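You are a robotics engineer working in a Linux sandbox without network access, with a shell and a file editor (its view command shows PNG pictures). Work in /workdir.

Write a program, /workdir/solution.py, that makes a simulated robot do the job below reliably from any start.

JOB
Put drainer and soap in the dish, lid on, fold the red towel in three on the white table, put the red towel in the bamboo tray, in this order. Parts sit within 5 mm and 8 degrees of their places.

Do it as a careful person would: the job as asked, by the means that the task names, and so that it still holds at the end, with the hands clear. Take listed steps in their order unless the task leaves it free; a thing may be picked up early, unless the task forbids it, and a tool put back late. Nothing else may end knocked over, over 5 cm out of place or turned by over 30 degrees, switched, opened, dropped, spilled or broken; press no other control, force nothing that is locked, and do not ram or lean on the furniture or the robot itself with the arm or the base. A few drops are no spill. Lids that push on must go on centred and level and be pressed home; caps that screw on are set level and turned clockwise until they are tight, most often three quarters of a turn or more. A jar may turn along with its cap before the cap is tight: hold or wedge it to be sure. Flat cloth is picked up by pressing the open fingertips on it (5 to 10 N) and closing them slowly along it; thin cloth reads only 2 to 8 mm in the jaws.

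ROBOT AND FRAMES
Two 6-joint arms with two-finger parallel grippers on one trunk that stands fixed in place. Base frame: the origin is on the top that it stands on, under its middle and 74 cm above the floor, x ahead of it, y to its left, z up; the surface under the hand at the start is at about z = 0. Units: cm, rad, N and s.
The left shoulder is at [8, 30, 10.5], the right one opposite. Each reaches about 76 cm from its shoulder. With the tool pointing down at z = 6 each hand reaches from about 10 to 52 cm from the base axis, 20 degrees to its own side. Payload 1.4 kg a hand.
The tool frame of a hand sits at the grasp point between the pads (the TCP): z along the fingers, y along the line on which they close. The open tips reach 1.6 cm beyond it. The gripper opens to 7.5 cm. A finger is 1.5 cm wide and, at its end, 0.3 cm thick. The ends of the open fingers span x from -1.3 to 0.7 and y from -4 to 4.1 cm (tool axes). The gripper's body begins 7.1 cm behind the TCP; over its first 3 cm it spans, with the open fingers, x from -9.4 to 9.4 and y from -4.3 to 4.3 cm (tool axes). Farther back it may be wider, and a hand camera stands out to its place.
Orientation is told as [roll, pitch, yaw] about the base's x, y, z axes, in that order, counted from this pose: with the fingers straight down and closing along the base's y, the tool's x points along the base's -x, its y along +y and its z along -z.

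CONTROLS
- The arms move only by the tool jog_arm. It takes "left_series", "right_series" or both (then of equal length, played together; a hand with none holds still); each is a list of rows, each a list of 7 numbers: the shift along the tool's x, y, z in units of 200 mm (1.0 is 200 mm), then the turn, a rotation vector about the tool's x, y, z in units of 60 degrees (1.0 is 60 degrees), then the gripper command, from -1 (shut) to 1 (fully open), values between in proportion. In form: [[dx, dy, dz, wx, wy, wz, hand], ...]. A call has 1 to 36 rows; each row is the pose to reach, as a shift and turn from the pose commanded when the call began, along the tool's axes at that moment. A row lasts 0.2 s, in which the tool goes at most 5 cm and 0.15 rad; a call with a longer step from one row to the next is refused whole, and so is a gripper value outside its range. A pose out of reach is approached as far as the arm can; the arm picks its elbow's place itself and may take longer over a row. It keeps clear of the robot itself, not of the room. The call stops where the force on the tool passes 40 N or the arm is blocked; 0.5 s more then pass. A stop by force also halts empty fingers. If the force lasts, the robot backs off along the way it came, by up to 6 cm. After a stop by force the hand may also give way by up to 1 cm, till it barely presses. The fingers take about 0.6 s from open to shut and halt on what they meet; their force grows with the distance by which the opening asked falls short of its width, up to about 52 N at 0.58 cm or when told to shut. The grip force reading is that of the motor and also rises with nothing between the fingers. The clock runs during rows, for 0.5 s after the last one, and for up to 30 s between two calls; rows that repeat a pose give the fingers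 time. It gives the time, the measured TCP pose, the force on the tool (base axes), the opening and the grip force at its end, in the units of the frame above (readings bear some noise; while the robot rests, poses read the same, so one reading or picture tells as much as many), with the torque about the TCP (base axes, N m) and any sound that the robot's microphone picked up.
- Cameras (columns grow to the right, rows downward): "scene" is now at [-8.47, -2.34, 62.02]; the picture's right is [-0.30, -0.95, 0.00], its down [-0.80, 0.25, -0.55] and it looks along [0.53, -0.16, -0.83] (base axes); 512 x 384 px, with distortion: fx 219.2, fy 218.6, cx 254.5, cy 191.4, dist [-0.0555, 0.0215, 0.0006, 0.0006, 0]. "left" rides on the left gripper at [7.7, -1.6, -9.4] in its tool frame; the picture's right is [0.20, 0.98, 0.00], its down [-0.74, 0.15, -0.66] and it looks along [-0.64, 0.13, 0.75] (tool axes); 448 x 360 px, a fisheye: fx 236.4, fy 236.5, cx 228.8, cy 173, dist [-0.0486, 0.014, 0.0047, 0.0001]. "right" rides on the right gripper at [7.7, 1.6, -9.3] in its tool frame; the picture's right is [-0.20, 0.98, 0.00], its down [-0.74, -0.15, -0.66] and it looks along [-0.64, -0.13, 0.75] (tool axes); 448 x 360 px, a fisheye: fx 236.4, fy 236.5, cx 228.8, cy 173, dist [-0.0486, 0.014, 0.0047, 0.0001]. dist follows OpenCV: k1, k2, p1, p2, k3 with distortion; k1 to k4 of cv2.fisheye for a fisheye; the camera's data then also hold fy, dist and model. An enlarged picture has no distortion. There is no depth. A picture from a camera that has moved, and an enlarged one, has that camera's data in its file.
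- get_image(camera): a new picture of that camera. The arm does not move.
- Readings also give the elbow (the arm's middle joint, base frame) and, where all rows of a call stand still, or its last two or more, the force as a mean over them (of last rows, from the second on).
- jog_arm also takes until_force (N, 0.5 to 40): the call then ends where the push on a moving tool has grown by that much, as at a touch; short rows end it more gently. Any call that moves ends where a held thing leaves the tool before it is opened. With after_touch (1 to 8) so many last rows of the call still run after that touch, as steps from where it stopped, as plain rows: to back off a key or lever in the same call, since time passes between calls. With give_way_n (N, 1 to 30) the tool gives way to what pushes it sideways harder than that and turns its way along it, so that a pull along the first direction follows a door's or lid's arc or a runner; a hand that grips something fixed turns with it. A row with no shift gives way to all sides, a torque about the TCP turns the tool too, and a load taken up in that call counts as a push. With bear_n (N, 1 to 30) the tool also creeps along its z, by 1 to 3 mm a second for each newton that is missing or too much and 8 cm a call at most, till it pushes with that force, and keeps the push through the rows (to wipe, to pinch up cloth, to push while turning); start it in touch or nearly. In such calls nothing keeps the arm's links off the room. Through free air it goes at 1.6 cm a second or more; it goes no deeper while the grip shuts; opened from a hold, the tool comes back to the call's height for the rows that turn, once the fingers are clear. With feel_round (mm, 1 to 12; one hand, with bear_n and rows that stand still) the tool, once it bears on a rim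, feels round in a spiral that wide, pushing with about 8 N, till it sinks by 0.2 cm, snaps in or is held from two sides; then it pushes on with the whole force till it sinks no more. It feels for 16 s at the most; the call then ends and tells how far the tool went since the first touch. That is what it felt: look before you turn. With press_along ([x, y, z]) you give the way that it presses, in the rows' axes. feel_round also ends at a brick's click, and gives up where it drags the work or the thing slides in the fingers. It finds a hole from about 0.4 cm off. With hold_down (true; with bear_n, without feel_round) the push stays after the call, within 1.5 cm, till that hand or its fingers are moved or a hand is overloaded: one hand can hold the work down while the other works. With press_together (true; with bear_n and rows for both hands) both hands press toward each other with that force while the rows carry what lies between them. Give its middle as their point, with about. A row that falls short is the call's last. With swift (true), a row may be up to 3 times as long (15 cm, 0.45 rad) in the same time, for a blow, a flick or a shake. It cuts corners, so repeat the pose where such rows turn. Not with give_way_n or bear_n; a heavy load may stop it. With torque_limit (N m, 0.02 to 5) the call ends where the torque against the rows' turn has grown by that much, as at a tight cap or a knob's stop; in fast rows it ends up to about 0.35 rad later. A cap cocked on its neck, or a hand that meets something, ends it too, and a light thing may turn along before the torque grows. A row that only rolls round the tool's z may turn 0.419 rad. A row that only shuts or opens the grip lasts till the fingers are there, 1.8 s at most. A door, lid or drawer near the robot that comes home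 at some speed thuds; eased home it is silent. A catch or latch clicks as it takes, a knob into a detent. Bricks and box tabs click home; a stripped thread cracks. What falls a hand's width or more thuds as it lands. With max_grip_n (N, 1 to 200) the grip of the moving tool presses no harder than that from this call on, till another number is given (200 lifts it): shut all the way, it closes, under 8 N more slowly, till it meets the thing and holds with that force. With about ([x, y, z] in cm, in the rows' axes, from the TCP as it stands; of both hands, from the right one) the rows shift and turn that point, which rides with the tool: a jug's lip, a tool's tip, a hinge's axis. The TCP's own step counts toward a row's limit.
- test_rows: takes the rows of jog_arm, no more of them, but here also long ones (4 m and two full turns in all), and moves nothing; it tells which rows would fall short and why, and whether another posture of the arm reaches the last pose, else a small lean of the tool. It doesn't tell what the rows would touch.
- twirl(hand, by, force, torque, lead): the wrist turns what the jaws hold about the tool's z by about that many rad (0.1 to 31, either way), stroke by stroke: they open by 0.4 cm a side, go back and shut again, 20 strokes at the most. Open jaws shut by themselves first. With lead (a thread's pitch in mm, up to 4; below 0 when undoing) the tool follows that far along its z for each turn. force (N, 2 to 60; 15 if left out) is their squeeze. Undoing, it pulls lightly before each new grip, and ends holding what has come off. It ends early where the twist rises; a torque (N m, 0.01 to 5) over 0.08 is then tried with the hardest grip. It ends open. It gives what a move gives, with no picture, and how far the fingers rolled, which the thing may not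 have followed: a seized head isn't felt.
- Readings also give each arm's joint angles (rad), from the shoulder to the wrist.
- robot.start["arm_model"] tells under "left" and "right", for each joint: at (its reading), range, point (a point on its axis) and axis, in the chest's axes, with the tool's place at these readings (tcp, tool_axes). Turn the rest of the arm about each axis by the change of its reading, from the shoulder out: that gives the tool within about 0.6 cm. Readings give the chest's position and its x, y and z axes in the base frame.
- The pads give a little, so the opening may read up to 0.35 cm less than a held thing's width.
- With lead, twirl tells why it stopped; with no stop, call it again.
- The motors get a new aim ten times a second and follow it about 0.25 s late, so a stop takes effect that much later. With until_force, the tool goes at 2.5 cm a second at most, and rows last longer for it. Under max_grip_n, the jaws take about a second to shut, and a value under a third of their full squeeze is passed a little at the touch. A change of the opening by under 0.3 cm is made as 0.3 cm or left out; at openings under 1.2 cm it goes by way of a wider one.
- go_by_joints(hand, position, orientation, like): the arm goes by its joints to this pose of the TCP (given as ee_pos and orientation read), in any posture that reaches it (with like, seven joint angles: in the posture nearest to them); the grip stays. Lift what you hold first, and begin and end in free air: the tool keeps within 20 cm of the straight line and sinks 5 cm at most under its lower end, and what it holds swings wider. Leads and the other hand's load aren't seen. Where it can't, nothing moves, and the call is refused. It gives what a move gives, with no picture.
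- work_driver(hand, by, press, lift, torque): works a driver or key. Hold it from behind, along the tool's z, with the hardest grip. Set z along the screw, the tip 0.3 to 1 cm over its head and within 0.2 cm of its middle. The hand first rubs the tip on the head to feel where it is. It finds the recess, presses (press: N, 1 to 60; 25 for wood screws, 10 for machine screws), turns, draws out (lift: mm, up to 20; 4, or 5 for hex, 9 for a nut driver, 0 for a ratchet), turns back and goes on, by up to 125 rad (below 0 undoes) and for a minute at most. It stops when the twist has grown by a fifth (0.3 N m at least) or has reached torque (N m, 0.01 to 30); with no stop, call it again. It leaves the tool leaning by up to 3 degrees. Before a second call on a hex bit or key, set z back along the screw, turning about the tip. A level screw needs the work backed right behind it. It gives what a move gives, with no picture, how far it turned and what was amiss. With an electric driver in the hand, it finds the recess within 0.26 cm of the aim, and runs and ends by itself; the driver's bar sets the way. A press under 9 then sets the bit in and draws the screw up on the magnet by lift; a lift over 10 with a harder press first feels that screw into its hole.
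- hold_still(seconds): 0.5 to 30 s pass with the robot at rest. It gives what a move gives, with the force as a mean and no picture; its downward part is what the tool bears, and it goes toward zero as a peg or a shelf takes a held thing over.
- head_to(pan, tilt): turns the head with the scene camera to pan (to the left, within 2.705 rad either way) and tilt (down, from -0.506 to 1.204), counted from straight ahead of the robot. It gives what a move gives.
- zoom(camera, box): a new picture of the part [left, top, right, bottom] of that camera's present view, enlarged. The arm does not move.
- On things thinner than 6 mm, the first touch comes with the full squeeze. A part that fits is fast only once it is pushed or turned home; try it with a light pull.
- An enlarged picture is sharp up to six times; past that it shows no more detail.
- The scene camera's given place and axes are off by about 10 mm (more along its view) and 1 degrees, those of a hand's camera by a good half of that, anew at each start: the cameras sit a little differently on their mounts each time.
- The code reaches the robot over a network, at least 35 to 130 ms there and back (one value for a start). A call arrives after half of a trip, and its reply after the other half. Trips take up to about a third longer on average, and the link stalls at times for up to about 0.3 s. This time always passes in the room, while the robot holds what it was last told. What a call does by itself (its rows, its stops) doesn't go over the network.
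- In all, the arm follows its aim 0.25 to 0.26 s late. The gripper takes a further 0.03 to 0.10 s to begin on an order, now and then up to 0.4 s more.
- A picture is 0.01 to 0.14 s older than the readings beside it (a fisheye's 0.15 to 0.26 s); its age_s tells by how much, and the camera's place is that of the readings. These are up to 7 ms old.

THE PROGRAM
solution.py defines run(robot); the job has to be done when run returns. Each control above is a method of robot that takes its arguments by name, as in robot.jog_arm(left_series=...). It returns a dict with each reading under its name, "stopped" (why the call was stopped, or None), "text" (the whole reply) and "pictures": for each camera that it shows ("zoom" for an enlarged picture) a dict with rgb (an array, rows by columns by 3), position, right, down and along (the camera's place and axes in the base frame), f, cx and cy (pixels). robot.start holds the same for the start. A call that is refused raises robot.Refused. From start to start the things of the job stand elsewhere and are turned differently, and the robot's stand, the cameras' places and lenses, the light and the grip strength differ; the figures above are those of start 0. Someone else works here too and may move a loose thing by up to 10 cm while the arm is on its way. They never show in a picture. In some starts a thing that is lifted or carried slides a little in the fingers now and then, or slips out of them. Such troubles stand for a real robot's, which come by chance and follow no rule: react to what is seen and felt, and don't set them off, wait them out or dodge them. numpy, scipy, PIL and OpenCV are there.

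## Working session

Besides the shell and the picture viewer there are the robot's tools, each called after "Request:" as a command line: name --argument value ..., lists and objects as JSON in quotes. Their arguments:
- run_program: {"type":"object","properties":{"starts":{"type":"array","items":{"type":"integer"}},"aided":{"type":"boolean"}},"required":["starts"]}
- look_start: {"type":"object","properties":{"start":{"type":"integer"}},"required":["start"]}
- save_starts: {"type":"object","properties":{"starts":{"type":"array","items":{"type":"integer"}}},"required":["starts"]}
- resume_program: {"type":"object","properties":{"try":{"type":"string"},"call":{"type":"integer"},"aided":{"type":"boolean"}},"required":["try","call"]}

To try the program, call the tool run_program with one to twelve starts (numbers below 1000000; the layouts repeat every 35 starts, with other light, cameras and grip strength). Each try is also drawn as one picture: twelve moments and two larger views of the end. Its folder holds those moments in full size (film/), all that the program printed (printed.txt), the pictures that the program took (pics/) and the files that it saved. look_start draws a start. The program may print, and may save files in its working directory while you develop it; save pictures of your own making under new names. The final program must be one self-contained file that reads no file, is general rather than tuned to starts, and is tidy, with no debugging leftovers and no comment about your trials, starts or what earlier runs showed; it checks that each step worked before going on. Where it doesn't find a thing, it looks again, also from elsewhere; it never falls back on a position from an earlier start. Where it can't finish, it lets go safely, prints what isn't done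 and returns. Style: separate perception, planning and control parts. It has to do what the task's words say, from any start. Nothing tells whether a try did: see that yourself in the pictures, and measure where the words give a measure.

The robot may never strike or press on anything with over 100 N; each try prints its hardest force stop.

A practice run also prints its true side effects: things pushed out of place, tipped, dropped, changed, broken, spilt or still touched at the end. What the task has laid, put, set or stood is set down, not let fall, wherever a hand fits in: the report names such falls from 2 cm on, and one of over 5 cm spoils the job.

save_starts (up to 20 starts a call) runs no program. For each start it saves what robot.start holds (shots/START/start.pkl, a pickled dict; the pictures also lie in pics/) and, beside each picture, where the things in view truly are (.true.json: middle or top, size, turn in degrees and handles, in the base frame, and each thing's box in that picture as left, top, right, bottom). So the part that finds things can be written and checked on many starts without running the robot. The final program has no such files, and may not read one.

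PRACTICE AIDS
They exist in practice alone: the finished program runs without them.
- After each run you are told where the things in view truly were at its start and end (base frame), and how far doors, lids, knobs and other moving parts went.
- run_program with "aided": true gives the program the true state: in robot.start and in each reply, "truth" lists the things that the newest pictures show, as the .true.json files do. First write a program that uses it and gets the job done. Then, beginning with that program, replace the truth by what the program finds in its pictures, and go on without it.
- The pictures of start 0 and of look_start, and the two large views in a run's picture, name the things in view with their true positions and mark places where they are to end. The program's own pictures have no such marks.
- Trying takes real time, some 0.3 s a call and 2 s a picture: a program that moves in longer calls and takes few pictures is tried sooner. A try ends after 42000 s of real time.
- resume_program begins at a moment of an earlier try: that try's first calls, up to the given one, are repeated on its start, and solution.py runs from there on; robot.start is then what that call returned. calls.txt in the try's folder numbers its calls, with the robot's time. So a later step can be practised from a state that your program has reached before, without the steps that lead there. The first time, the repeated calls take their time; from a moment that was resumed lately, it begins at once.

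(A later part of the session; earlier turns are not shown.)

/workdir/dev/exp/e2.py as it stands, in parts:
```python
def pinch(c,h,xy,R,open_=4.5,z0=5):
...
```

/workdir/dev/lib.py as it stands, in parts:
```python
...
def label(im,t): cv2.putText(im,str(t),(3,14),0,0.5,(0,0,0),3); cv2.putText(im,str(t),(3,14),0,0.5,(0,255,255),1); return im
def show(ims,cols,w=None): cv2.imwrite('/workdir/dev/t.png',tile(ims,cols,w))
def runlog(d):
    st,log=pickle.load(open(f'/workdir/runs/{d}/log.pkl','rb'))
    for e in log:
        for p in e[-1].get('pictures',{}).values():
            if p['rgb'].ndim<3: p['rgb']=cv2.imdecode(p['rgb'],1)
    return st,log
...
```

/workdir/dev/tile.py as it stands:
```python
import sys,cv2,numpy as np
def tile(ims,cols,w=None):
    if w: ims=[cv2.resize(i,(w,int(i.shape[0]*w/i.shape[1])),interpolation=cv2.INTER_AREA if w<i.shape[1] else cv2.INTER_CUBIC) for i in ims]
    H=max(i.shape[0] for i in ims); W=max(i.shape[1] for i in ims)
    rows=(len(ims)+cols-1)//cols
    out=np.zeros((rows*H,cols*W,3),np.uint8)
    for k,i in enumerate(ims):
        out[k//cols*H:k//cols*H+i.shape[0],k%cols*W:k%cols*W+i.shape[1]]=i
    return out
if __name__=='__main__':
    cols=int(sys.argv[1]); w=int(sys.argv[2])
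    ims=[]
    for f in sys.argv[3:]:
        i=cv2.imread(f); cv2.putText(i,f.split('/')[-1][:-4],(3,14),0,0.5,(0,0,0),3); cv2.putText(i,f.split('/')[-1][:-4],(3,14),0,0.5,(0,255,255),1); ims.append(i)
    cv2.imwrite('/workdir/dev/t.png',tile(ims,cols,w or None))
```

```bash
cd /workdir/dev; cat src/45_towel.py src/56_plan_tray.py
```

```text
# ======================================================================================================================
# Perception: the towel
# ======================================================================================================================

CLOTH = 0.3
WIDTH, LENGTH = 30.0, 45.3


def cloth_map(view, grid, height):
    """For points of a level plane: 1 where the picture shows the towel, -1 where something bright, else 0."""
    red = colour_mask(view.rgb, "red")
    brightness = view.rgb.max(-1)
    limit = np.where(ndimage.maximum_filter(view.hidden | np.zeros_like(red), 41), 0.3, 0.15)
    unknown = ndimage.binary_dilation(~red & (brightness < limit * np.percentile(brightness, 90)), iterations=1)
    signs = np.where(red, 1.0, np.where(unknown, 0.0, -1.0)).astype(np.float32)
    points = at_height(grid, height)
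    return sample(signs, view.project(points)) * view.sees(points).astype(np.float32)


def find_corner(view, guess, inward, height=CLOTH, reach=3.0):
    """The towel's corner near a guess: its tip, the heading that halves it and how well a wedge fits there (0 to 1)."""
    radius = 3.2

    def best_wedge(centre, reach, step, middles, spreads):
        grid, offsets = square_grid(centre, reach + radius, step), square_grid((0, 0), radius, step)
        signs, out = cloth_map(view, grid, height), np.linalg.norm(offsets, axis=-1)
        fits = []
        for middle, spread in itertools.product(middles, spreads):
            beyond = np.abs(wrap(heading(offsets) - middle)) - spread
            band = (out < radius) & (out * np.sin(np.minimum(np.abs(beyond), np.pi / 2)) < 0.9)
            inside, outside = band & (beyond < 0), band & (beyond > 0)
            wedge = (inside / inside.sum() - outside / outside.sum()).astype(np.float32) / 2
            _, score, _, (column, row) = cv2.minMaxLoc(cv2.matchTemplate(signs, wedge, cv2.TM_CCORR))
            fits.append((grid[row + len(offsets) // 2, column + len(offsets) // 2], middle, score))
        return max(fits, key=lambda fit: fit[2])

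    tip, middle, _ = best_wedge(guess, reach, 0.2, inward + np.radians(np.arange(-36, 37, 9)), np.radians([38, 45]))
    return best_wedge(tip, 0.6, 0.1, middle + np.radians([-6, -3, 0, 3, 6]), np.radians([36, 41, 45, 50]))


@dataclass
class Corner:
    """A point of the towel's outline that juts out. `inward` halves it; `quality` is 1 for a flat, square corner."""
    tip: np.ndarray
    inward: float
    quality: float = 1.0
    index: int = 0


class Towel:
    """The lying towel as one picture shows it: its outline (anticlockwise, in even steps) and its corners."""

    STEP, GRAIN = 0.5, 0.25

    def __init__(self, view, near, height=CLOTH):
        grid = square_grid(near, 40, self.GRAIN)
        red = ndimage.binary_fill_holes(ndimage.binary_closing(cloth_map(view, grid, height) > 0, iterations=2))
        smooth = ndimage.binary_opening(red).astype(np.uint8)
        contours, _ = cv2.findContours(smooth, cv2.RETR_EXTERNAL, cv2.CHAIN_APPROX_NONE)
        contour = max(contours, key=cv2.contourArea, default=None)
        self.area = 0.0 if contour is None else cv2.contourArea(contour) * self.GRAIN ** 2
        if self.area < 60:
            raise Failed("the towel does not show")
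        cells = ndimage.gaussian_filter1d(contour[::-1, 0].astype(float), 1.0, axis=0, mode="wrap")
        length = np.append(0, np.cumsum(np.linalg.norm(np.diff(cells, axis=0), axis=1))) * self.GRAIN
        cells = np.stack([np.interp(np.arange(0, length[-1], self.STEP), length, column) for column in cells.T], 1)
        self.outline = grid[0, 0] + cells * self.GRAIN
        self.middle = grid[red].mean(0)
        inner = ndimage.binary_erosion(red, iterations=3)
        shade = np.log(sample(view.rgb[..., 0].copy(), view.project(at_height(grid, height))) + 0.03)
        slope = ndimage.gaussian_gradient_magnitude(shade, 1.0) / self.GRAIN
        self.inside, self.creases = grid[inner], np.clip(slope[inner] / 0.3, 0, 1)
        self.corners = self.find_corners()

    def creased(self, points, reach):
        """How creased the cloth is within reach of these points, from 0 to 1."""
        near = distance(self.inside[:, None], np.reshape(points, (-1, 2))).min(1) < reach
        return self.creases[near].mean() if near.any() else 1.0

    def stretch(self, first, last):
        """The part of the outline that leads from one index to another."""
        return self.outline[(first + np.arange((last - first) % len(self.outline) + 1)) % len(self.outline)]

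    def find_corners(self, span=8):
        ahead, behind = (unit(np.roll(self.outline, by, 0) - self.outline) for by in (-span, span))
        angle = (heading(behind) - heading(ahead)) % (2 * np.pi)
        corners = []
        for index in np.flatnonzero((angle == ndimage.minimum_filter1d(angle, 2 * span, mode="wrap")) & (angle < 2.5)):
            sides = self.stretch(index + 2, index + span), self.stretch(index - span, index - 2)[::-1]
            first, second = (heading(side[-1] - side[0]) for side in sides)
            spread, tip = (second - first) % (2 * np.pi), self.outline[index]
            flaws = [(spread - np.pi / 2) / 0.7, (angle[index] - spread) / 0.6, self.creased(tip, 4.5) / 0.6]
            corners.append(Corner(tip, heading(ahead[index]) + angle[index] / 2, np.exp(-np.dot(flaws, flaws)), index))
        return corners

    def corners_clear_of(self, places):
        """The corners that lie well away from the line between two places, or from one."""
        line = np.linspace(places[0], places[-1], 9) if places else []
        return [corner for corner in self.corners if all(distance(corner.tip, point) > 12 for point in line)]

    def likely_edges(self, corners):
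        """Pairs of these corners that may be the two ends of a short edge, the likeliest first."""
        rated = []
        for first, second in itertools.permutations(corners, 2):
            edge, apart = self.stretch(first.index, second.index), distance(first.tip, second.tip)
            if 13 < apart < WIDTH + 3 and len(edge) < len(self.outline) / 2:
                score = first.quality + second.quality + max(first.quality, second.quality) + 2 * apart / WIDTH
                score -= 2 * self.creased(edge[::4], 3.0) + max(len(edge) * self.STEP - WIDTH - 3, 0) / 6
                rated.append((score, first, second))
        return [pair for _, *pair in sorted(rated, key=lambda entry: -entry[0])]

    def open_edges(self):
        """The short edges that lie straight and flat with both their corners."""
        edges = []
        for first, second in self.likely_edges(self.corners):
            along = unit(second.tip - first.tip)
            bow = np.abs((self.stretch(first.index, second.index) - first.tip) @ normal(along)).max()
            skews = wrap(np.array([first.inward, second.inward]) - heading(along) - np.radians([45, 135]))
            square = np.abs(skews).max() < 0.35 and min(first.quality, second.quality) > 0.6
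            if square and bow < 3.0 and distance(first.tip, second.tip) > WIDTH - 2.6:
                edges.append((first, second))
        return edges

    def box(self):
        """The least rectangle round the towel: its middle, the heading of its length, its length and its width."""
        middle, size, degrees = cv2.minAreaRect(self.outline.astype(np.float32))
        return np.array(middle), np.radians(degrees) + (size[0] < size[1]) * np.pi / 2, max(size), min(size)

    def is_stack(self, leeway=1.0):
        _, _, length, width = self.box()
        flaws = (length - WIDTH - 1) / 3.5, (width - LENGTH / 3 - 2) / 3.5, (1 - self.area / (length * width)) / 0.17
        return np.abs(flaws).max() < leeway

    def outside(self, tray):
        """The share of the towel that lies outside the tray."""
        local = placed(at_height(self.inside, 0.0), inverted(tray))[:, :2]
        return np.any(np.abs(local) > TRAY.half, 1).mean()


def seen_twice(near, near_eye, far, far_eye, highest):
    """Where a point is that a near and a far camera place differently on the table, since it stands up from there."""
    near_slope, far_slope = ((place - eye[:2]) / eye[2] for place, eye in ((near, near_eye), (far, far_eye)))
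    apart = near_slope - far_slope
    return near - near_slope * np.clip((near - far) @ apart / (apart @ apart + 0.16), 0, highest)


def find_end(view, end, reach=3.0):
    """The middle of the folded towel's end in a hand's picture, and how clearly it shows (0 to 1)."""
    ahead, across = np.meshgrid(np.arange(-reach - 1, reach + 1.01, 0.1), np.arange(-2.5, 2.6, 0.25))
    signs = cloth_map(view, at_site(np.append(end.tip, end.inward + np.pi), ahead, across), 0.5)
    profile = signs.sum(0) / (np.abs(signs).sum(0) + 1)
    fall = np.convolve(profile, np.append(-np.ones(10), np.ones(10)) / 20, "valid")
    return end.tip - (ahead[0, 10 + fall.argmax()] - 0.05) * direction(end.inward), fall.max()


def lower_edge(view, site, reach):
    """The site of the edge that trails on the table under the hanging towel, or None if it does not lie straight."""
    found = [find_corner(view, at_site(site, 0, side * WIDTH / 2), site[2] - side * np.pi / 4, reach=reach)
             for side in SIDE.values()]
    (left, _, left_score), (right, _, right_score) = found
    note('lower edge', site, site_between(left, right), distance(left, right), left_score, right_score)
    straight = min(left_score, right_score) > 0.78 and abs(distance(left, right) - WIDTH + 0.5) < 2.2
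    return site_between(left, right) if straight else None


# ======================================================================================================================
# Planning: the tray
# ======================================================================================================================
# Only two hands keep the folded towel flat, and one of them can't reach the tray where it stands. So the tray is slid
# to a berth, which is a site that heads across it toward the robot, and is slid back with the towel in it.

STACK_HALF = np.array([9.0, 15.5])
BERTH_HALF = TRAY.half[::-1]
SQUARE = np.array([point for point in square_grid((0, 0), 1, 0.25).reshape(-1, 2)
                   if np.abs(point).max() == 1 or not np.any(point % 0.5)])
SLIDING_COST = 1.5
RIM_WIDTH, RIM_OPENING, RIM_HOLD = 0.9, 3.2, 1.55
RIM_HALF = TRAY.half - RIM_WIDTH / 2
RIM = np.array([(x, side * RIM_HALF[1], 0.0) for side in (-1, 1) for x in np.linspace(-14, 14, 9)] +
               [(side * RIM_HALF[0], y, np.pi / 2) for side in (-1, 1) for y in np.linspace(-8, 8, 5)])


def tray_room(scene, sites):
    """For each berth, the tray's gap to the robot and other rigid things; it may jut out over the table's edge."""
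    points = at_site(sites[:, None], *(SQUARE * BERTH_HALF).T)
    things = rigid_things(scene, (TRAY,)).gap(at_height(points, -20.0), np.zeros(len(SQUARE)))
    return np.minimum(things, np.minimum(body_gap(points) - 1.5, table_margin(scene.table, points) + 6).min(-1))


def stack_gap(stacks, sites):
    """For each site of the folded towel and each berth, the gap between towel and tray."""
    offsets = at_site(stacks[:, None, None], *(SQUARE * STACK_HALF).T) - sites[:, None, :2]
    along = direction(sites[:, None, 2])
    beyond = np.abs(np.stack([(offsets * along).sum(-1), (offsets * normal(along)).sum(-1)], -1)) - BERTH_HALF
    return (np.linalg.norm(hinge(beyond), axis=-1) + np.minimum(beyond.max(-1), 0)).min(-1)


def berth_of(tray):
    return np.append(tray[0][:2], yaw_of(tray) + np.pi / 2)


def way_to(scene, sites):
    """The shift and turn that take the tray to a berth, or to each of an array of them."""
    change = sites - berth_of(scene.poses[TRAY])
    return at_height(change, wrap(change[..., 2], np.pi))


def berths(scene, most):
    """At most so many berths that both hands can reach, and what it costs to slide the tray there."""
    now = berth_of(scene.poses[TRAY])
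    changes = every(range(-54, 55, 3), range(-54, 55, 3), np.radians(range(-84, 85, 12)))
    sites, cost = now + changes, distance(changes, (0, 0)) / 30 + np.abs(changes[:, 2]) + SLIDING_COST * changes.any(1)
    to_robot = heading(sites) + np.pi
    sites[:, 2] = to_robot + wrap(sites[:, 2] - to_robot, np.pi)
    reach = np.max([distance(at_site(sites, LAY_IN[0][0][0], SIDE[hand] * CARRY_HALF), arm_base(hand))
                    for hand in HANDS], 0)
    near = (reach < np.where(cost > 0, 71, 74)) & (reach > 50 * (cost > 0))
    sites, cost, reach = sites[near], cost[near], reach[near]
    room = np.where(cost > 0, tray_room(scene, sites), 5.0)
    room_halfway = tray_room(scene, sites - way_to(scene, sites) / 2)
    cost += 0.08 * hinge(reach - 62) + 0.3 * hinge(3.5 - room) + 0.2 * hinge(-room_halfway)
    sites, cost = sites[room > 1.5], cost[room > 1.5]
    ranks = np.unique((np.linspace(0, 1, most, endpoint=False) ** 1.5 * len(cost)).astype(int))[:len(cost)]
    return sites[np.argsort(cost)[ranks]], np.sort(cost)[ranks]


def stow_costs(scene, stacks, spare, half=CARRY_HALF):
    """The berths, and for each site of the folded towel and each of them how awkward it is to stow it that way."""
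    sites, cost = berths(scene, 500 if len(stacks) > 2 else 4000)
    gap = stack_gap(stacks, sites) - spare - 1.2 * (cost >= SLIDING_COST)
    gap_halfway = stack_gap(stacks, sites - way_to(scene, sites) / 2)
    cost = cost + 0.2 * hinge(2.5 - gap) + 1.5 * hinge(1 - gap) + 0.3 * hinge(-gap_halfway)
    for hand in HANDS:
        spots = at_site(stacks, STACK_HALF[0] - AT_STACK.depth, SIDE[hand] * half)
        take = pinch_costs(hand, spots, stacks[:, 2], AT_STACK, rigid_things(scene, (TRAY,)))[1]
        lay = np.stack([laying_strain(hand, sites, half, grip) for grip in tool_axes(FLIPS)], -1)
        cost += (take.reshape(len(stacks), 1, len(FLIPS), -1).min(-1) + lay).min(-1)
    return sites, cost


def cost_after_fold(scene, sites, spare):
    """For each site of the towel's lowest edge, how awkward it is to stow the towel once it is folded there."""
    stacks = np.column_stack([at_site(sites, STACK_HALF[0] - 0.5, 0), sites[:, 2] + np.pi])
    return stow_costs(scene, stacks, spare)[1].min(1)


def laying_strain(hand, sites, half, grips):
    return (strain(hand, sites, [LAY_IN[0][0], LAY_IN[1][0]], half, grips, HANGING) +
            strain(hand, sites, LAY_IN[1][-1:], half, grips, REACHING))


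def tray_path(scene, berth, stack=None):
    """Berths along a free way from where the tray is to this one, or None."""
    now, change, shares = berth_of(scene.poses[TRAY]), way_to(scene, berth), np.linspace(0, 1, 13)[:, None]
    for wanted, bulge, lag in itertools.product((2.0, 1.0), (0, 2, -2, 4, -4, 8, -8, 12, -12), (0, 0.3, -0.3)):
        detour = np.append(bulge * direction(heading(change) + np.pi / 2), lag)
        path = now + shares * change + np.sin(np.pi * shares) * detour
        room = np.minimum(tray_room(scene, path), np.inf if stack is None else stack_gap(stack[None], path)[0] + 0.5)
        if room.min() >= min(room[0], room[-1], wanted) - 0.3:
            return path
    return None


def plan_slide(scene, path):
    """The hand, its grip on the rim and the tray's poses as far along the path as that grip takes it; or None."""
    spots, yaws, tilts = (np.array(column) for column in zip(*itertools.product(RIM, (0, np.pi), TILTS)))
    rots = tool_axes(spots[:, 2] + yaws, tilts)
    tcps, obstacles = tcp_for(at_height(spots, RIM_HOLD), rots), rigid_things(scene, (TRAY,))
    poses = [standing(site, yaw_of(scene.poses[TRAY]) + site[2] - path[0, 2]) for site in path]
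    cloth = distance(placed(at_height(spots, 0.0), poses[0])[:, None], scene.cloth).min(1, initial=10.0)
    options = []
    for hand in HANDS:
        cost = 2 * tilts ** 2 + 0.05 * distance(spots, (0, 0)) + 0.3 * hinge(4 - cloth)
        cost[obstacles.clearance(hand, compose(raised(poses[0], HOVER), (tcps, rots)), OPEN, 0.02) < 1] = np.inf
        worst = np.zeros(len(cost))
        for count, pose in enumerate(poses, 1):
            tools = compose(pose, (tcps, rots))
            tight = 4 * hinge(0.3 - pose_room(hand, *tools)) + 1.5 * falls_short(hand, tools, 1.5, 1.0)
            worst = np.maximum(worst, np.where(obstacles.clearance(hand, tools, RIM_OPENING) > 1.5, tight, np.inf))
            best, rest = (cost + worst).argmin(), len(poses) - count
            total = cost[best] + worst[best] + 2 * (rest > 0) + 0.3 * rest
            if count > 4 and np.isfinite(total):
                options.append((total, hand, (tcps[best], rots[best]), poses[:count]))
    return min(options, key=lambda option: option[0])[1:] if options else None


def slide_to(scene, berth, stack=None):
    path = tray_path(scene, berth, stack)
    return None if path is None else plan_slide(scene, path)


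def plan_clearing(scene):
    """A slide that takes the tray away from where the towel is best spread; None if there is little to gain."""
    others = {shape: pose for shape, pose in scene.poses.items() if shape is not TRAY}
    site = spread_sites(replace(scene, poses=others))[0]
    changes = every(range(-20, 21, 2), range(-20, 21, 2), np.radians(range(-24, 25, 12)))
    sites, now = berth_of(scene.poses[TRAY]) + changes, len(changes) // 2
    gap = stack_gap(np.array([[*at_site(site, ahead, 0), site[2]] for ahead in (-5, -19)]), sites).min(0)
    room = tray_room(scene, sites)
    cost = distance(changes, (0, 0)) / 10 + 1.5 * np.abs(changes[:, 2]) + hinge(8 - gap)
    cost += 2 * hinge(min(room[now], 4) - room)
    best = np.argsort(cost)[:60:6]
    return first_found(slide_to(scene, site) for site in sites[best[cost[best] < cost[now] - 3]])


def plan_stow(stack, scene):
    """Lifts the folded towel by the long edge that its site heads to and lays it in the tray.

    The stack's fourth number is its width. Gives the move and, if the tray has to come to its site first, the slide.
    """
    plan = first_found(stow_by(stack, scene, CARRY_HALF + change) for change in (0.0, -1.5, 1.5, 3.0))
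    if plan is None:
        raise Failed("the hands cannot bring towel and tray together")
    return plan


def stow_by(stack, scene, half):
    """The same with the left hand so far to the left of the stack's middle and the other opposite; or None."""
    sites, costs = stow_costs(scene, stack[None, :3], 0.0, half)
    spots = {hand: Corner(at_site(stack, stack[3] / 2, SIDE[hand] * half), stack[2] + np.pi) for hand in HANDS}
    for index in np.argsort(costs[0])[:20]:
        site, slide = sites[index], None
        if costs[0, index] > 12:
            break
        if np.abs(way_to(scene, site)).max() > 1e-6:
            slide = slide_to(scene, site, stack[:3])
            if not slide:
                continue
        then = replace(scene, poses={**scene.poses, TRAY: standing(site, site[2] + np.pi / 2)})
        pinches = best_pair(*(ranked_pinches(hand, spots[hand], 0, AT_STACK, rigid_things(scene, (TRAY,)),
                                             later=partial(laying_strain, hand, site[None], half)) for hand in HANDS))
        if not pinches:
            continue
        hold = Hold(grips_of(pinches), half, HANGING, REACHING, most_twist=0.65)
        for move in first_workable(then, pinches, stack[2], hold, [site], LAY_IN):
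            note('stow', half, costs[0, index], site, [np.arccos(-p.rot[2, 2]) for p in pinches.values()])
            return move, slide
    return None
```

```bash
cd /workdir/dev; cat exp/e16.py; cat mk.sh; cat spy.py; cat hlib.py; cat lib.py; ls ../runs/039_start560; cat ../runs/039_start560/out.txt | cut -c1-260 | head -120
```

```text
def keep_scene(*a): pass
def keep_fit(*a): pass
def resumed(robot):
    robot.start['pictures'] = {}; P = Workplace(robot); P.begin(); P.survey((TRAY, LID)); F = Folding(P, Sliding(P)); F.folded = np.pi
    return F
def head_shot(F, stack, tag):
    if not hasattr(F, 'whole'): F.whole = F.eyes.look('scene')
    _save(tag, _u8(F.eyes.enlarge('scene', F.whole, at_height(at_site(stack, *every((-10, 14), (-19, 19)).T), 0.0)))); towel_truth(tag)
@guarded
def run(robot):
    F = resumed(robot); towel = F.look()
    for shifts in [(0, 0), (0, 1.2), (0, 0), (1.2, 0), (0, 0), (0.6, 0.6)]:
        middle, along, _, width = towel.box()
        stack = np.array([*middle, F.folded + wrap(along + np.pi / 2 - F.folded, np.pi), width - 0.5])
        spots = {hand: Corner(at_site(stack, stack[3] / 2, SIDE[hand] * CARRY_HALF), stack[2] + np.pi) for hand in HANDS}
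        site = berth_of(F.scene.poses[TRAY]); site[2] = np.pi + wrap(site[2], np.pi)
        pinches = best_pair(*(ranked_pinches(hand, spots[hand], 0, AT_STACK, rigid_things(F.scene, (TRAY,)), later=partial(laying_strain, hand, site[None], CARRY_HALF)) for hand in HANDS))
        for hand, pinch in pinches.items(): F.place.travel(hand, inverse(hand, *hover_pose(hand, pinch, CLOTH_HOVER)), OPEN)
        F.arms.settle({hand: (*hover_pose(hand, pinch, 3.0), pinch.nip.opening) for hand, pinch in pinches.items()})
        pinches = {hand: F.aimed(hand, pinch) for hand, pinch in pinches.items()}
        pinches = {hand: replace(p, spot=p.spot - s * direction(p.outward)) for (hand, p), s in zip(pinches.items(), shifts)}
        note('PINCH', shifts, {h: (p.corner.tip, p.spot, p.outward) for h, p in pinches.items()})
        F.press(pinches); keep_hands(F.eyes, pinches, 'pressed')
        F.arms.set_jaws(pinches, 0.0); keep_hands(F.eyes, pinches, 'shut')
        F.arms.follow({hand: [hover_pose(hand, pinch, h) for h in (1.0, LIFTED)] for hand, pinch in pinches.items()}, shift=2.5)
        note('lifted', {hand: F.arms.width(hand) for hand in pinches}); keep_hands(F.eyes, pinches, 'lifted')
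        inner = {h: replace(p, spot=p.spot - 2.5 * direction(p.outward)) for h, p in pinches.items()}
        F.arms.settle({hand: hover_pose(hand, pinch, 7.0) for hand, pinch in inner.items()})
        note('higher', {hand: F.arms.width(hand) for hand in pinches}); keep_hands(F.eyes, pinches, 'higher'); head_shot(F, stack, 'head')
        back = {h: replace(p, spot=p.spot + 1.0 * direction(p.outward)) for h, p in pinches.items()}
        F.arms.settle({hand: hover_pose(hand, pinch, 2.0) for hand, pinch in back.items()})
        F.hold, F.yaw = Hold(grips_of(pinches), CARRY_HALF, HANGING, REACHING), stack[2]; F.release(0.5, 6.0)
        towel = F.look()
#!/bin/bash
cd /workdir; cat dev/src/*.py dev/spy.py $(for x in "$@"; do echo dev/exp/$x.py; done) > solution.py && python3 -m py_compile solution.py
import os, pickle, time
class Spy:
    """dev only: logs every call."""
    def __init__(s, robot):
        s._r = robot; s.start = robot.start; s.Refused = robot.Refused; s.log = []; s.last = robot.start; s.t0 = time.time(); s.t = robot.start['time']
        s.out = open('out.txt', 'w'); s.truths = {t['name']: t for t in robot.start.get('truth', [])}
        global SPY; SPY = s
    def __getattr__(s, name):
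        f = getattr(s._r, name)
        def g(**kw):
            r = f(**kw); s.last = r; s.t = r.get('time', s.t)
            for t in r.get('truth', []): s.truths[t['name']] = t
            s.log.append((len(s.log) + 1, name, kw, {**r, 'pictures': {c: {**p, 'rgb': cv2.imencode('.jpg', p['rgb'], [cv2.IMWRITE_JPEG_QUALITY, 93, cv2.IMWRITE_JPEG_SAMPLING_FACTOR, cv2.IMWRITE_JPEG_SAMPLING_FACTOR_444])[1]} for c, p in r.get('pictures', {}).items()}}))
            odd = [l for l in r['text'].split('\n') if 'out of reach' in l]
            if r.get('stopped') or odd: note('!', name, (r.get('stopped') or '')[:110], odd or '')
            return r
        return g
    def save(s): pickle.dump((s.start, s.log), open('log.pkl', 'wb'))
    def truth(s, key): return next((t for n, t in s.truths.items() if key in n), None)
SPY = None
def _fmt(a):
    if isinstance(a, np.ndarray): return str(np.round(a, 2).tolist()).replace(' ', '')
    if isinstance(a, (float, np.floating)): return '%.2f' % a
    if isinstance(a, dict): return '{' + ','.join(f'{k}:{_fmt(v)}' for k, v in a.items()) + '}'
    if isinstance(a, (list, tuple)): return '[' + ','.join(_fmt(v) for v in a) + ']'
    return str(a)
def note(*a):
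    if SPY is None: print(*map(_fmt, a)); return
    print(len(SPY.log), '%.0fs/%.0f' % (SPY.t, time.time() - SPY.t0), *map(_fmt, a), file=SPY.out, flush=True)
def start_number(): return int(os.getcwd().split('start')[-1].split('_')[0])
def guarded(f):
    def run(robot):
        import traceback
        robot = Spy(robot)
        try: f(robot)
        except Exception as e: note('CRASH' if not isinstance(e, Failed) else 'FAILED', traceback.format_exc()[-700:])
        finally: robot.save()
    return run
def keep_fit(view, shape, pose, hidden):
    im = np.ascontiguousarray((np.clip(view.rgb, 0, 1) * 255).astype(np.uint8)[..., ::-1]); hid = view.hidden | hidden
    im[hid] = im[hid] * 0.7 + np.array([60, 0, 0]); im = cv2.resize(im, None, fx=1.5, fy=1.5, interpolation=cv2.INTER_CUBIC)
    for p in view.project(placed(outline(view, shape, pose), pose)) * 1.5 + 0.25:
        if np.all(np.abs(p) < 3000): cv2.circle(im, tuple((p * 16).astype(int).tolist()), 16, (0, 0, 255), -1, cv2.LINE_AA, 4)
    cv2.imwrite(f'{len(SPY.log):03d}_{shape.name}.jpg', im, [cv2.IMWRITE_JPEG_QUALITY, 80])
def true_thing(shape):
    key = {'soap': 'soap bar'}.get(shape.name, shape.name)
    return next((t for n, t in SPY.truths.items() if key in n and 'inside' not in n and 'goal' not in n), None)
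def truth_error(shape):
    t, d = true_thing(shape), true_thing(DISH)
    if t is None or d is None: return None
    e = (np.array(t['centre']) - d['centre']) @ turn_about(2, np.radians(d['yaw']))
    return [*e[:2], t['centre'][2] - shape.height / 2, wrap(t['yaw'] - d['yaw'], 180), t['tilt']]
def _u8(view): return np.ascontiguousarray((np.clip(view.rgb, 0, 1) * 255).astype(np.uint8)[..., ::-1])
def _save(tag, im): cv2.imwrite(f'{len(SPY.log):03d}_{tag}.jpg', im, [cv2.IMWRITE_JPEG_QUALITY, 85])
def towel_truth(tag):
    t = SPY.truth('towel')
    if t: note('T', tag, np.round(t['own_corners'], 1), t['lies_open'], t['top_z'])
def keep_towel(view, towel):
    im = _u8(view)
    for c in towel.corners:
        p = view.project(at_height(c.tip - 1.5 * direction(c.inward), 0.3)).astype(int); cv2.putText(im, '%d' % (c.quality * 100), (int(p[0]) - 8, int(p[1]) + 4), 0, 0.5, (255, 0, 0), 1)
    for e in towel.likely_edges(towel.corners)[:1]: cv2.polylines(im, [view.project(at_height([c.tip for c in e], 0.3)).astype(np.int32)], False, (0, 255, 255), 1, cv2.LINE_AA)
    _save('towel', im); note('towel', towel.box(), towel.area, len(towel.open_edges()), towel.is_stack()); towel_truth('look')
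def keep_hands(eyes, hands, tag):
    for h in hands: _save(f'{tag}_{h}', _u8(eyes.look(h)))
def keep_scene(eyes, site, tag):
    if not hasattr(keep_scene, 'whole'): keep_scene.whole = eyes.look('scene')
    P = [at_height(at_site(site, a, b), 0) for a in (-15, 15) for b in (-18, 18)] + [eyes.arms.pose(h)[0] for h in HANDS if eyes.arms.opening[h] < 1]
    _save(tag, _u8(eyes.enlarge('scene', keep_scene.whole, np.array(P)))); towel_truth(tag)
exec(open('/workdir/dev/lib.py').read())
class Log:
    """offline access to a light run: views with the run's corrections, scenes from its notes"""
    def __init__(s,d):
        s.st,s.log=runlog(d); s.out=open(f'/workdir/runs/{d}/out.txt').read().split('\n'); s.k=0
        class R:
            start=s.st
            class Refused(Exception): pass
            def __getattr__(r,name):
                def g(**kw): s.k+=1; return s.log[s.k-1][3]
                return g
        s.arms=Arms(R()); s.eyes=Eyes(s.arms); s.at(2); s.eyes.calibrate_scene(); s.table=find_table(s.eyes.look('scene'))
    def at(s,n):
        s.k=n; s.arms.reading=next(e[3] for e in s.log[n-1::-1] if 'left_ee_pos' in e[3])
        for h in HANDS: s.arms.opening[h]=OPEN if s.arms.width(h)>7.3 else 0
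    def view(s,n):
        s.at(n-1); _,name,kw,r=s.log[n-1]; c=kw['camera']
        if name=='get_image': return s.eyes.look(c)
        v=View.of(r['pictures']['zoom']); v.rgb=balanced(v.rgb,s.eyes.white[c]); return s.eyes.corrected(c,v)
    def towel(s,n):
        v=s.view(n); return Towel(v,v.on_plane(np.array(v.rgb.shape[1::-1])/2,0))
import glob,pickle,json,sys,os
sys.path.insert(0,'/workdir/dev')
for _f in sorted(glob.glob('/workdir/dev/'+os.environ.get('SRC','src')+'/*.py')): exec(compile(open(_f).read(),_f,'exec'))
from tile import tile
np.set_printoptions(precision=2,suppress=True,linewidth=170)
def note(*a): pass
def shot(n):
    s=pickle.load(open(f'/workdir/shots/{n}/start.pkl','rb')); s['truth']=json.load(open(f'/workdir/shots/{n}/pics/000_scene.true.json'))['things']; return s
def rpose(r,h): return np.array(r[h+'_ee_pos']),Rotation.from_euler('xyz',r[h+'_orientation']).as_matrix()@DOWN
def bgr(v): return np.ascontiguousarray(v.rgb[...,::-1])
def dots(im,P,c=(0,255,255),r=1):
    for p in np.reshape(P,(-1,2)):
        if np.all(np.abs(p)<5000): cv2.circle(im,tuple((p*16).astype(int).tolist()),int(r*16),c,-1,cv2.LINE_AA,4)
def poly(im,P,c=(0,255,255),closed=True): cv2.polylines(im,[(np.clip(P,-3000,3000)*16).astype(np.int32)],closed,c,1,cv2.LINE_AA,4)
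def label(im,t): cv2.putText(im,str(t),(3,14),0,0.5,(0,0,0),3); cv2.putText(im,str(t),(3,14),0,0.5,(0,255,255),1); return im
def show(ims,cols,w=None): cv2.imwrite('/workdir/dev/t.png',tile(ims,cols,w))
def runlog(d):
    st,log=pickle.load(open(f'/workdir/runs/{d}/log.pkl','rb'))
    for e in log:
        for p in e[-1].get('pictures',{}).values():
            if p['rgb'].ndim<3: p['rgb']=cv2.imdecode(p['rgb'],1)
    return st,log
def u8(v): return np.ascontiguousarray((np.clip(v.rgb,0,1)*255).astype(np.uint8)[...,::-1])
def find(T,key): return next((t for t in T if key in t['name'] and 'inside' not in t['name']),None)
def keep_fit(*a): pass
def truth_error(s): return None
024_towel.jpg
033_pressed_left.jpg
034_pressed_right.jpg
036_shut_left.jpg
037_shut_right.jpg
039_lifted_left.jpg
040_lifted_right.jpg
042_higher_left.jpg
043_higher_right.jpg
045_head.jpg
048_released_left.jpg
049_released_right.jpg
056_towel.jpg
065_pressed_left.jpg
066_pressed_right.jpg
068_shut_left.jpg
069_shut_right.jpg
071_lifted_left.jpg
072_lifted_right.jpg
074_higher_left.jpg
075_higher_right.jpg
076_head.jpg
079_released_left.jpg
080_released_right.jpg
087_towel.jpg
096_pressed_left.jpg
097_pressed_right.jpg
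099_shut_left.jpg
100_shut_right.jpg
102_lifted_left.jpg
103_lifted_right.jpg
105_higher_left.jpg
106_higher_right.jpg
107_head.jpg
110_released_left.jpg
111_released_right.jpg
118_towel.jpg
127_pressed_left.jpg
128_pressed_right.jpg
130_shut_left.jpg
131_shut_right.jpg
133_lifted_left.jpg
134_lifted_right.jpg
136_higher_left.jpg
137_higher_right.jpg
138_head.jpg
145_released_left.jpg
146_released_right.jpg
153_towel.jpg
162_pressed_left.jpg
163_pressed_right.jpg
165_shut_left.jpg
166_shut_right.jpg
168_lifted_left.jpg
169_lifted_right.jpg
171_higher_left.jpg
172_higher_right.jpg
173_head.jpg
176_released_left.jpg
177_released_right.jpg
184_towel.jpg
193_pressed_left.jpg
194_pressed_right.jpg
196_shut_left.jpg
197_shut_right.jpg
199_lifted_left.jpg
200_lifted_right.jpg
202_higher_left.jpg
203_higher_right.jpg
204_head.jpg
207_released_left.jpg
208_released_right.jpg
215_towel.jpg
calls.txt
film
film.png
log.pkl
out.txt
pics
printed.txt
solution.py
6 224s/7 table [31.55,7.34,0.0] 76.00 [0.86,0.11,0.6,0.0,0.0,0.0]
8 224s/10 found tray 1.00 [32.13,30.93,-0.0]
9 224s/11 found lid 0.92 [36.52,-34.83,0.0]
13 232s/17 found lid 0.92 [36.53,-34.83,0.0]
17 238s/25 found lid 0.96 [36.46,-34.78,0.0]
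21 242s/30 found tray 1.10 [32.11,30.91,-0.0]
22 242s/30 found lid 1.00 [36.52,-34.83,0.0]
24 242s/32 towel [[39.4,-7.89],1.44,30.64,17.06] 495.62 2 True
24 242s/32 T look [[45.6,-22.8,0.3],[46.4,5.8,1.5],[33.0,8.1,0.3],[29.2,-21.5,0.3]] 0.34 3.90
28 251s/42 aimed left [-1.14,0.15] 0.94
29 251s/43 aimed right [-0.25,0.03] 0.88
29 251s/43 PINCH [0,0] {left:[[31.53,4.73],[34.01,4.41],9.30],right:[[29.46,-18.2],[31.94,-18.52],9.30]}
38 260s/92 lifted {left:0.72,right:0.83}
41 262s/104 higher {left:0.72,right:0.83}
45 262s/112 T head [[42.0,-22.9,0.3],[43.1,6.0,1.5],[29.1,5.7,0.3],[31.4,-20.1,7.4]] 0.27 10.70
53 274s/143 found tray 1.10 [32.1,30.91,-0.0]
54 274s/143 found lid 1.02 [36.52,-34.83,0.0]
56 274s/145 towel [[35.8,-7.67],1.43,30.32,16.81] 461.19 1 True
56 274s/145 T look [[41.3,-22.9,0.3],[43.1,5.9,1.5],[29.2,6.4,0.3],[25.7,-20.8,0.3]] 0.33 3.30
60 283s/158 aimed left [-1.14,0.16] 0.67
61 283s/159 aimed right [-0.54,0.08] 0.83
61 283s/159 PINCH [0,1.20] {left:[[29.36,4.87],[31.84,4.52],9.28],right:[[25.55,-17.82],[29.21,-18.34],9.28]}
70 292s/205 lifted {left:0.68,right:1.08}
73 293s/215 higher {left:0.68,right:1.08}
76 293s/220 T head [[38.0,-22.7,0.3],[38.9,6.3,1.6],[25.2,4.2,0.3],[28.8,-20.1,6.2]] 0.25 11.10
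84 305s/248 found tray 1.10 [32.12,30.91,-0.0]
85 305s/249 found lid 1.02 [36.52,-34.83,0.0]
87 305s/250 towel [[32.16,-7.22],1.42,30.48,17.26] 469.81 1 True
87 305s/250 T look [[37.5,-22.6,1.4],[39.1,6.3,1.7],[25.2,5.8,0.3],[22.3,-20.8,0.4]] 0.33 3.10
91 314s/260 aimed left [-1.14,0.17] 0.54
92 314s/260 aimed right [-0.25,0.04] 0.84
92 314s/260 PINCH [0,0] {left:[[25.56,5.38],[28.03,5.01],9.28],right:[[21.94,-17.33],[24.41,-17.7],9.28]}
101 323s/308 lifted {left:0.76,right:0.79}
104 324s/317 higher {left:0.76,right:0.79}
107 324s/321 T head [[34.2,-22.6,0.6],[36.2,6.5,1.5],[22.4,6.1,0.3],[23.1,-18.2,6.5]] 0.28 11.10
115 336s/345 found tray 1.10 [32.11,30.91,-0.0]
116 336s/346 found lid 1.04 [36.53,-34.83,0.0]
118 336s/347 towel [[29.0,-6.94],1.43,30.87,16.39] 465.34 1 True
118 336s/347 T look [[33.3,-22.6,1.7],[36.3,6.3,1.6],[22.6,6.5,0.3],[18.6,-20.4,0.4]] 0.33 3.30
122 345s/356 aimed left [-1.04,0.15] 0.59
123 345s/357 aimed right [-0.64,0.09] 0.68
123 345s/357 PINCH [1.20,0] {left:[[22.78,5.58],[26.44,5.05],9.28],right:[[19.49,-17.19],[21.97,-17.54],9.28]}
132 358s/434 lifted {left:0.79,right:1.19}
135 359s/443 higher {left:0.79,right:1.19}
138 359s/448 T head [[29.6,-22.2,0.3],[33.8,6.6,1.7],[19.8,5.2,0.3],[21.2,-20.7,6.2]] 0.25 11.30
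140 363s/464 ! jog_arm  [right hand out of reach, approached as far as the arm can: row 4 (row 4: the arm would meet the robot's body; short by 0.4 cm and 0.0 rad)]
141 364s/467 ! jog_arm  [right hand out of reach, approached as far as the arm can: row 1 (row 1: the arm would meet the robot's body; short by 0.9 cm and 0.052 rad)]
142 364s/470 ! jog_arm  [right hand out of reach, approached as far as the arm can: row 1 (row 1: the arm would meet the robot's body; short by 1.6 cm and 0.07 rad)]
143 365s/473 ! jog_arm  [right hand out of reach, approached as far as the arm can: row 1 (row 1: the arm would meet the robot's body; short by 2.4 cm and 0.07 rad)]
144 366s/474 ! jog_arm  [right hand out of reach, approached as far as the arm can: row 1 (row 1: the arm would meet the robot's body; short by 4.2 cm and 0.07 rad)]
150 373s/485 found tray 1.10 [32.11,30.91,-0.0]
151 373s/486 found lid 1.00 [36.52,-34.83,0.0]
153 373s/488 towel [[25.59,-6.68],1.34,30.94,16.63] 467.41 1 True
153 373s/488 T look [[29.2,-22.5,1.1],[33.7,6.4,1.6],[20.0,6.9,0.3],[14.4,-20.1,0.4]] 0.33 3.20
157 383s/497 aimed left [1.02,-0.24] 0.59
158 383s/498 aimed right [0.24,-0.06] 0.82
158 383s/498 PINCH [0,0] {left:[[20.31,6.33],[22.75,5.77],9.20],right:[[15.4,-16.14],[17.84,-16.7],9.20]}
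159 386s/506 ! jog_arm stopped in row 7 (left hand): the force on the tool passed its limit at 41 N (the readings are from after the  
167 392s/541 lifted {left:0.43,right:1.01}
170 394s/551 higher {left:0.43,right:1.01}
173 394s/555 T head [[24.0,-23.0,0.3],[32.7,4.6,1.5],[18.8,5.6,0.3],[14.4,-19.2,7.2]] 0.26 10.70
174 396s/563 ! jog_arm stopped in row 4 (left hand): the force on the tool passed its limit at 40 N (the readings are from after the  
181 406s/581 found tray 1.10 [32.74,30.82,-0.0]
182 406s/582 found lid 1.00 [36.53,-34.84,0.0]
184 406s/583 towel [[22.27,-7.15],1.20,31.16,16.18] 468.28 2 True
184 406s/583 T look [[24.1,-23.2,1.2],[32.7,4.4,1.4],[19.0,6.3,0.3],[9.4,-19.0,0.4]] 0.34 3.50
188 417s/593 aimed left [1.07,-0.41] 0.88
189 417s/594 aimed right [0.61,-0.23] 0.88
189 417s/594 PINCH [0.60,0.60] {left:[[20.15,5.98],[23.04,4.87],9.06],right:[[11.44,-15.31],[14.33,-16.43],9.06]}
198 426s/649 ! jog_arm stopped in row 2 (left hand): the force on the tool passed its limit at 40 N (the readings are from after the  
198 426s/649 lifted {left:4.36,right:0.90}
201 428s/666 ! jog_arm stopped in row 4 (left hand): the held thing left the tool; the commanded pose is now the measured one 
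201 428s/666 higher {left:0.00,right:0.90}
204 428s/670 T head [[21.2,-23.0,0.3],[31.2,4.1,1.4],[17.8,5.2,0.3],[11.6,-18.3,6.3]] 0.27 10.40
212 441s/709 found tray 1.00 [36.72,30.5,-0.0]
213 441s/710 found lid 0.98 [36.52,-34.83,0.0]
215 441s/712 towel [[18.51,-6.17],1.22,31.14,16.53] 450.50 2 True
215 441s/712 T look [[20.3,-22.5,1.5],[28.3,5.7,1.4],[14.9,6.9,0.3],[6.1,-18.2,0.4]] 0.33 4.00
```

```bash
cd /workdir/dev
cat > t72.py <<'E'
exec(open('hlib.py').read())
d='039_start560'
st,log=runlog(d)
ims=[]
for n in (28,33,36,39,29,34,37,40):
    e=log[n-1]; c=e[2]['camera']; ims.append(label(np.ascontiguousarray(e[3]['pictures'][c]['rgb'][...,::-1]),f'{n} {c}'))
show(ims,4,448)
E
python3 t72.py
```

```text
(no output)
```

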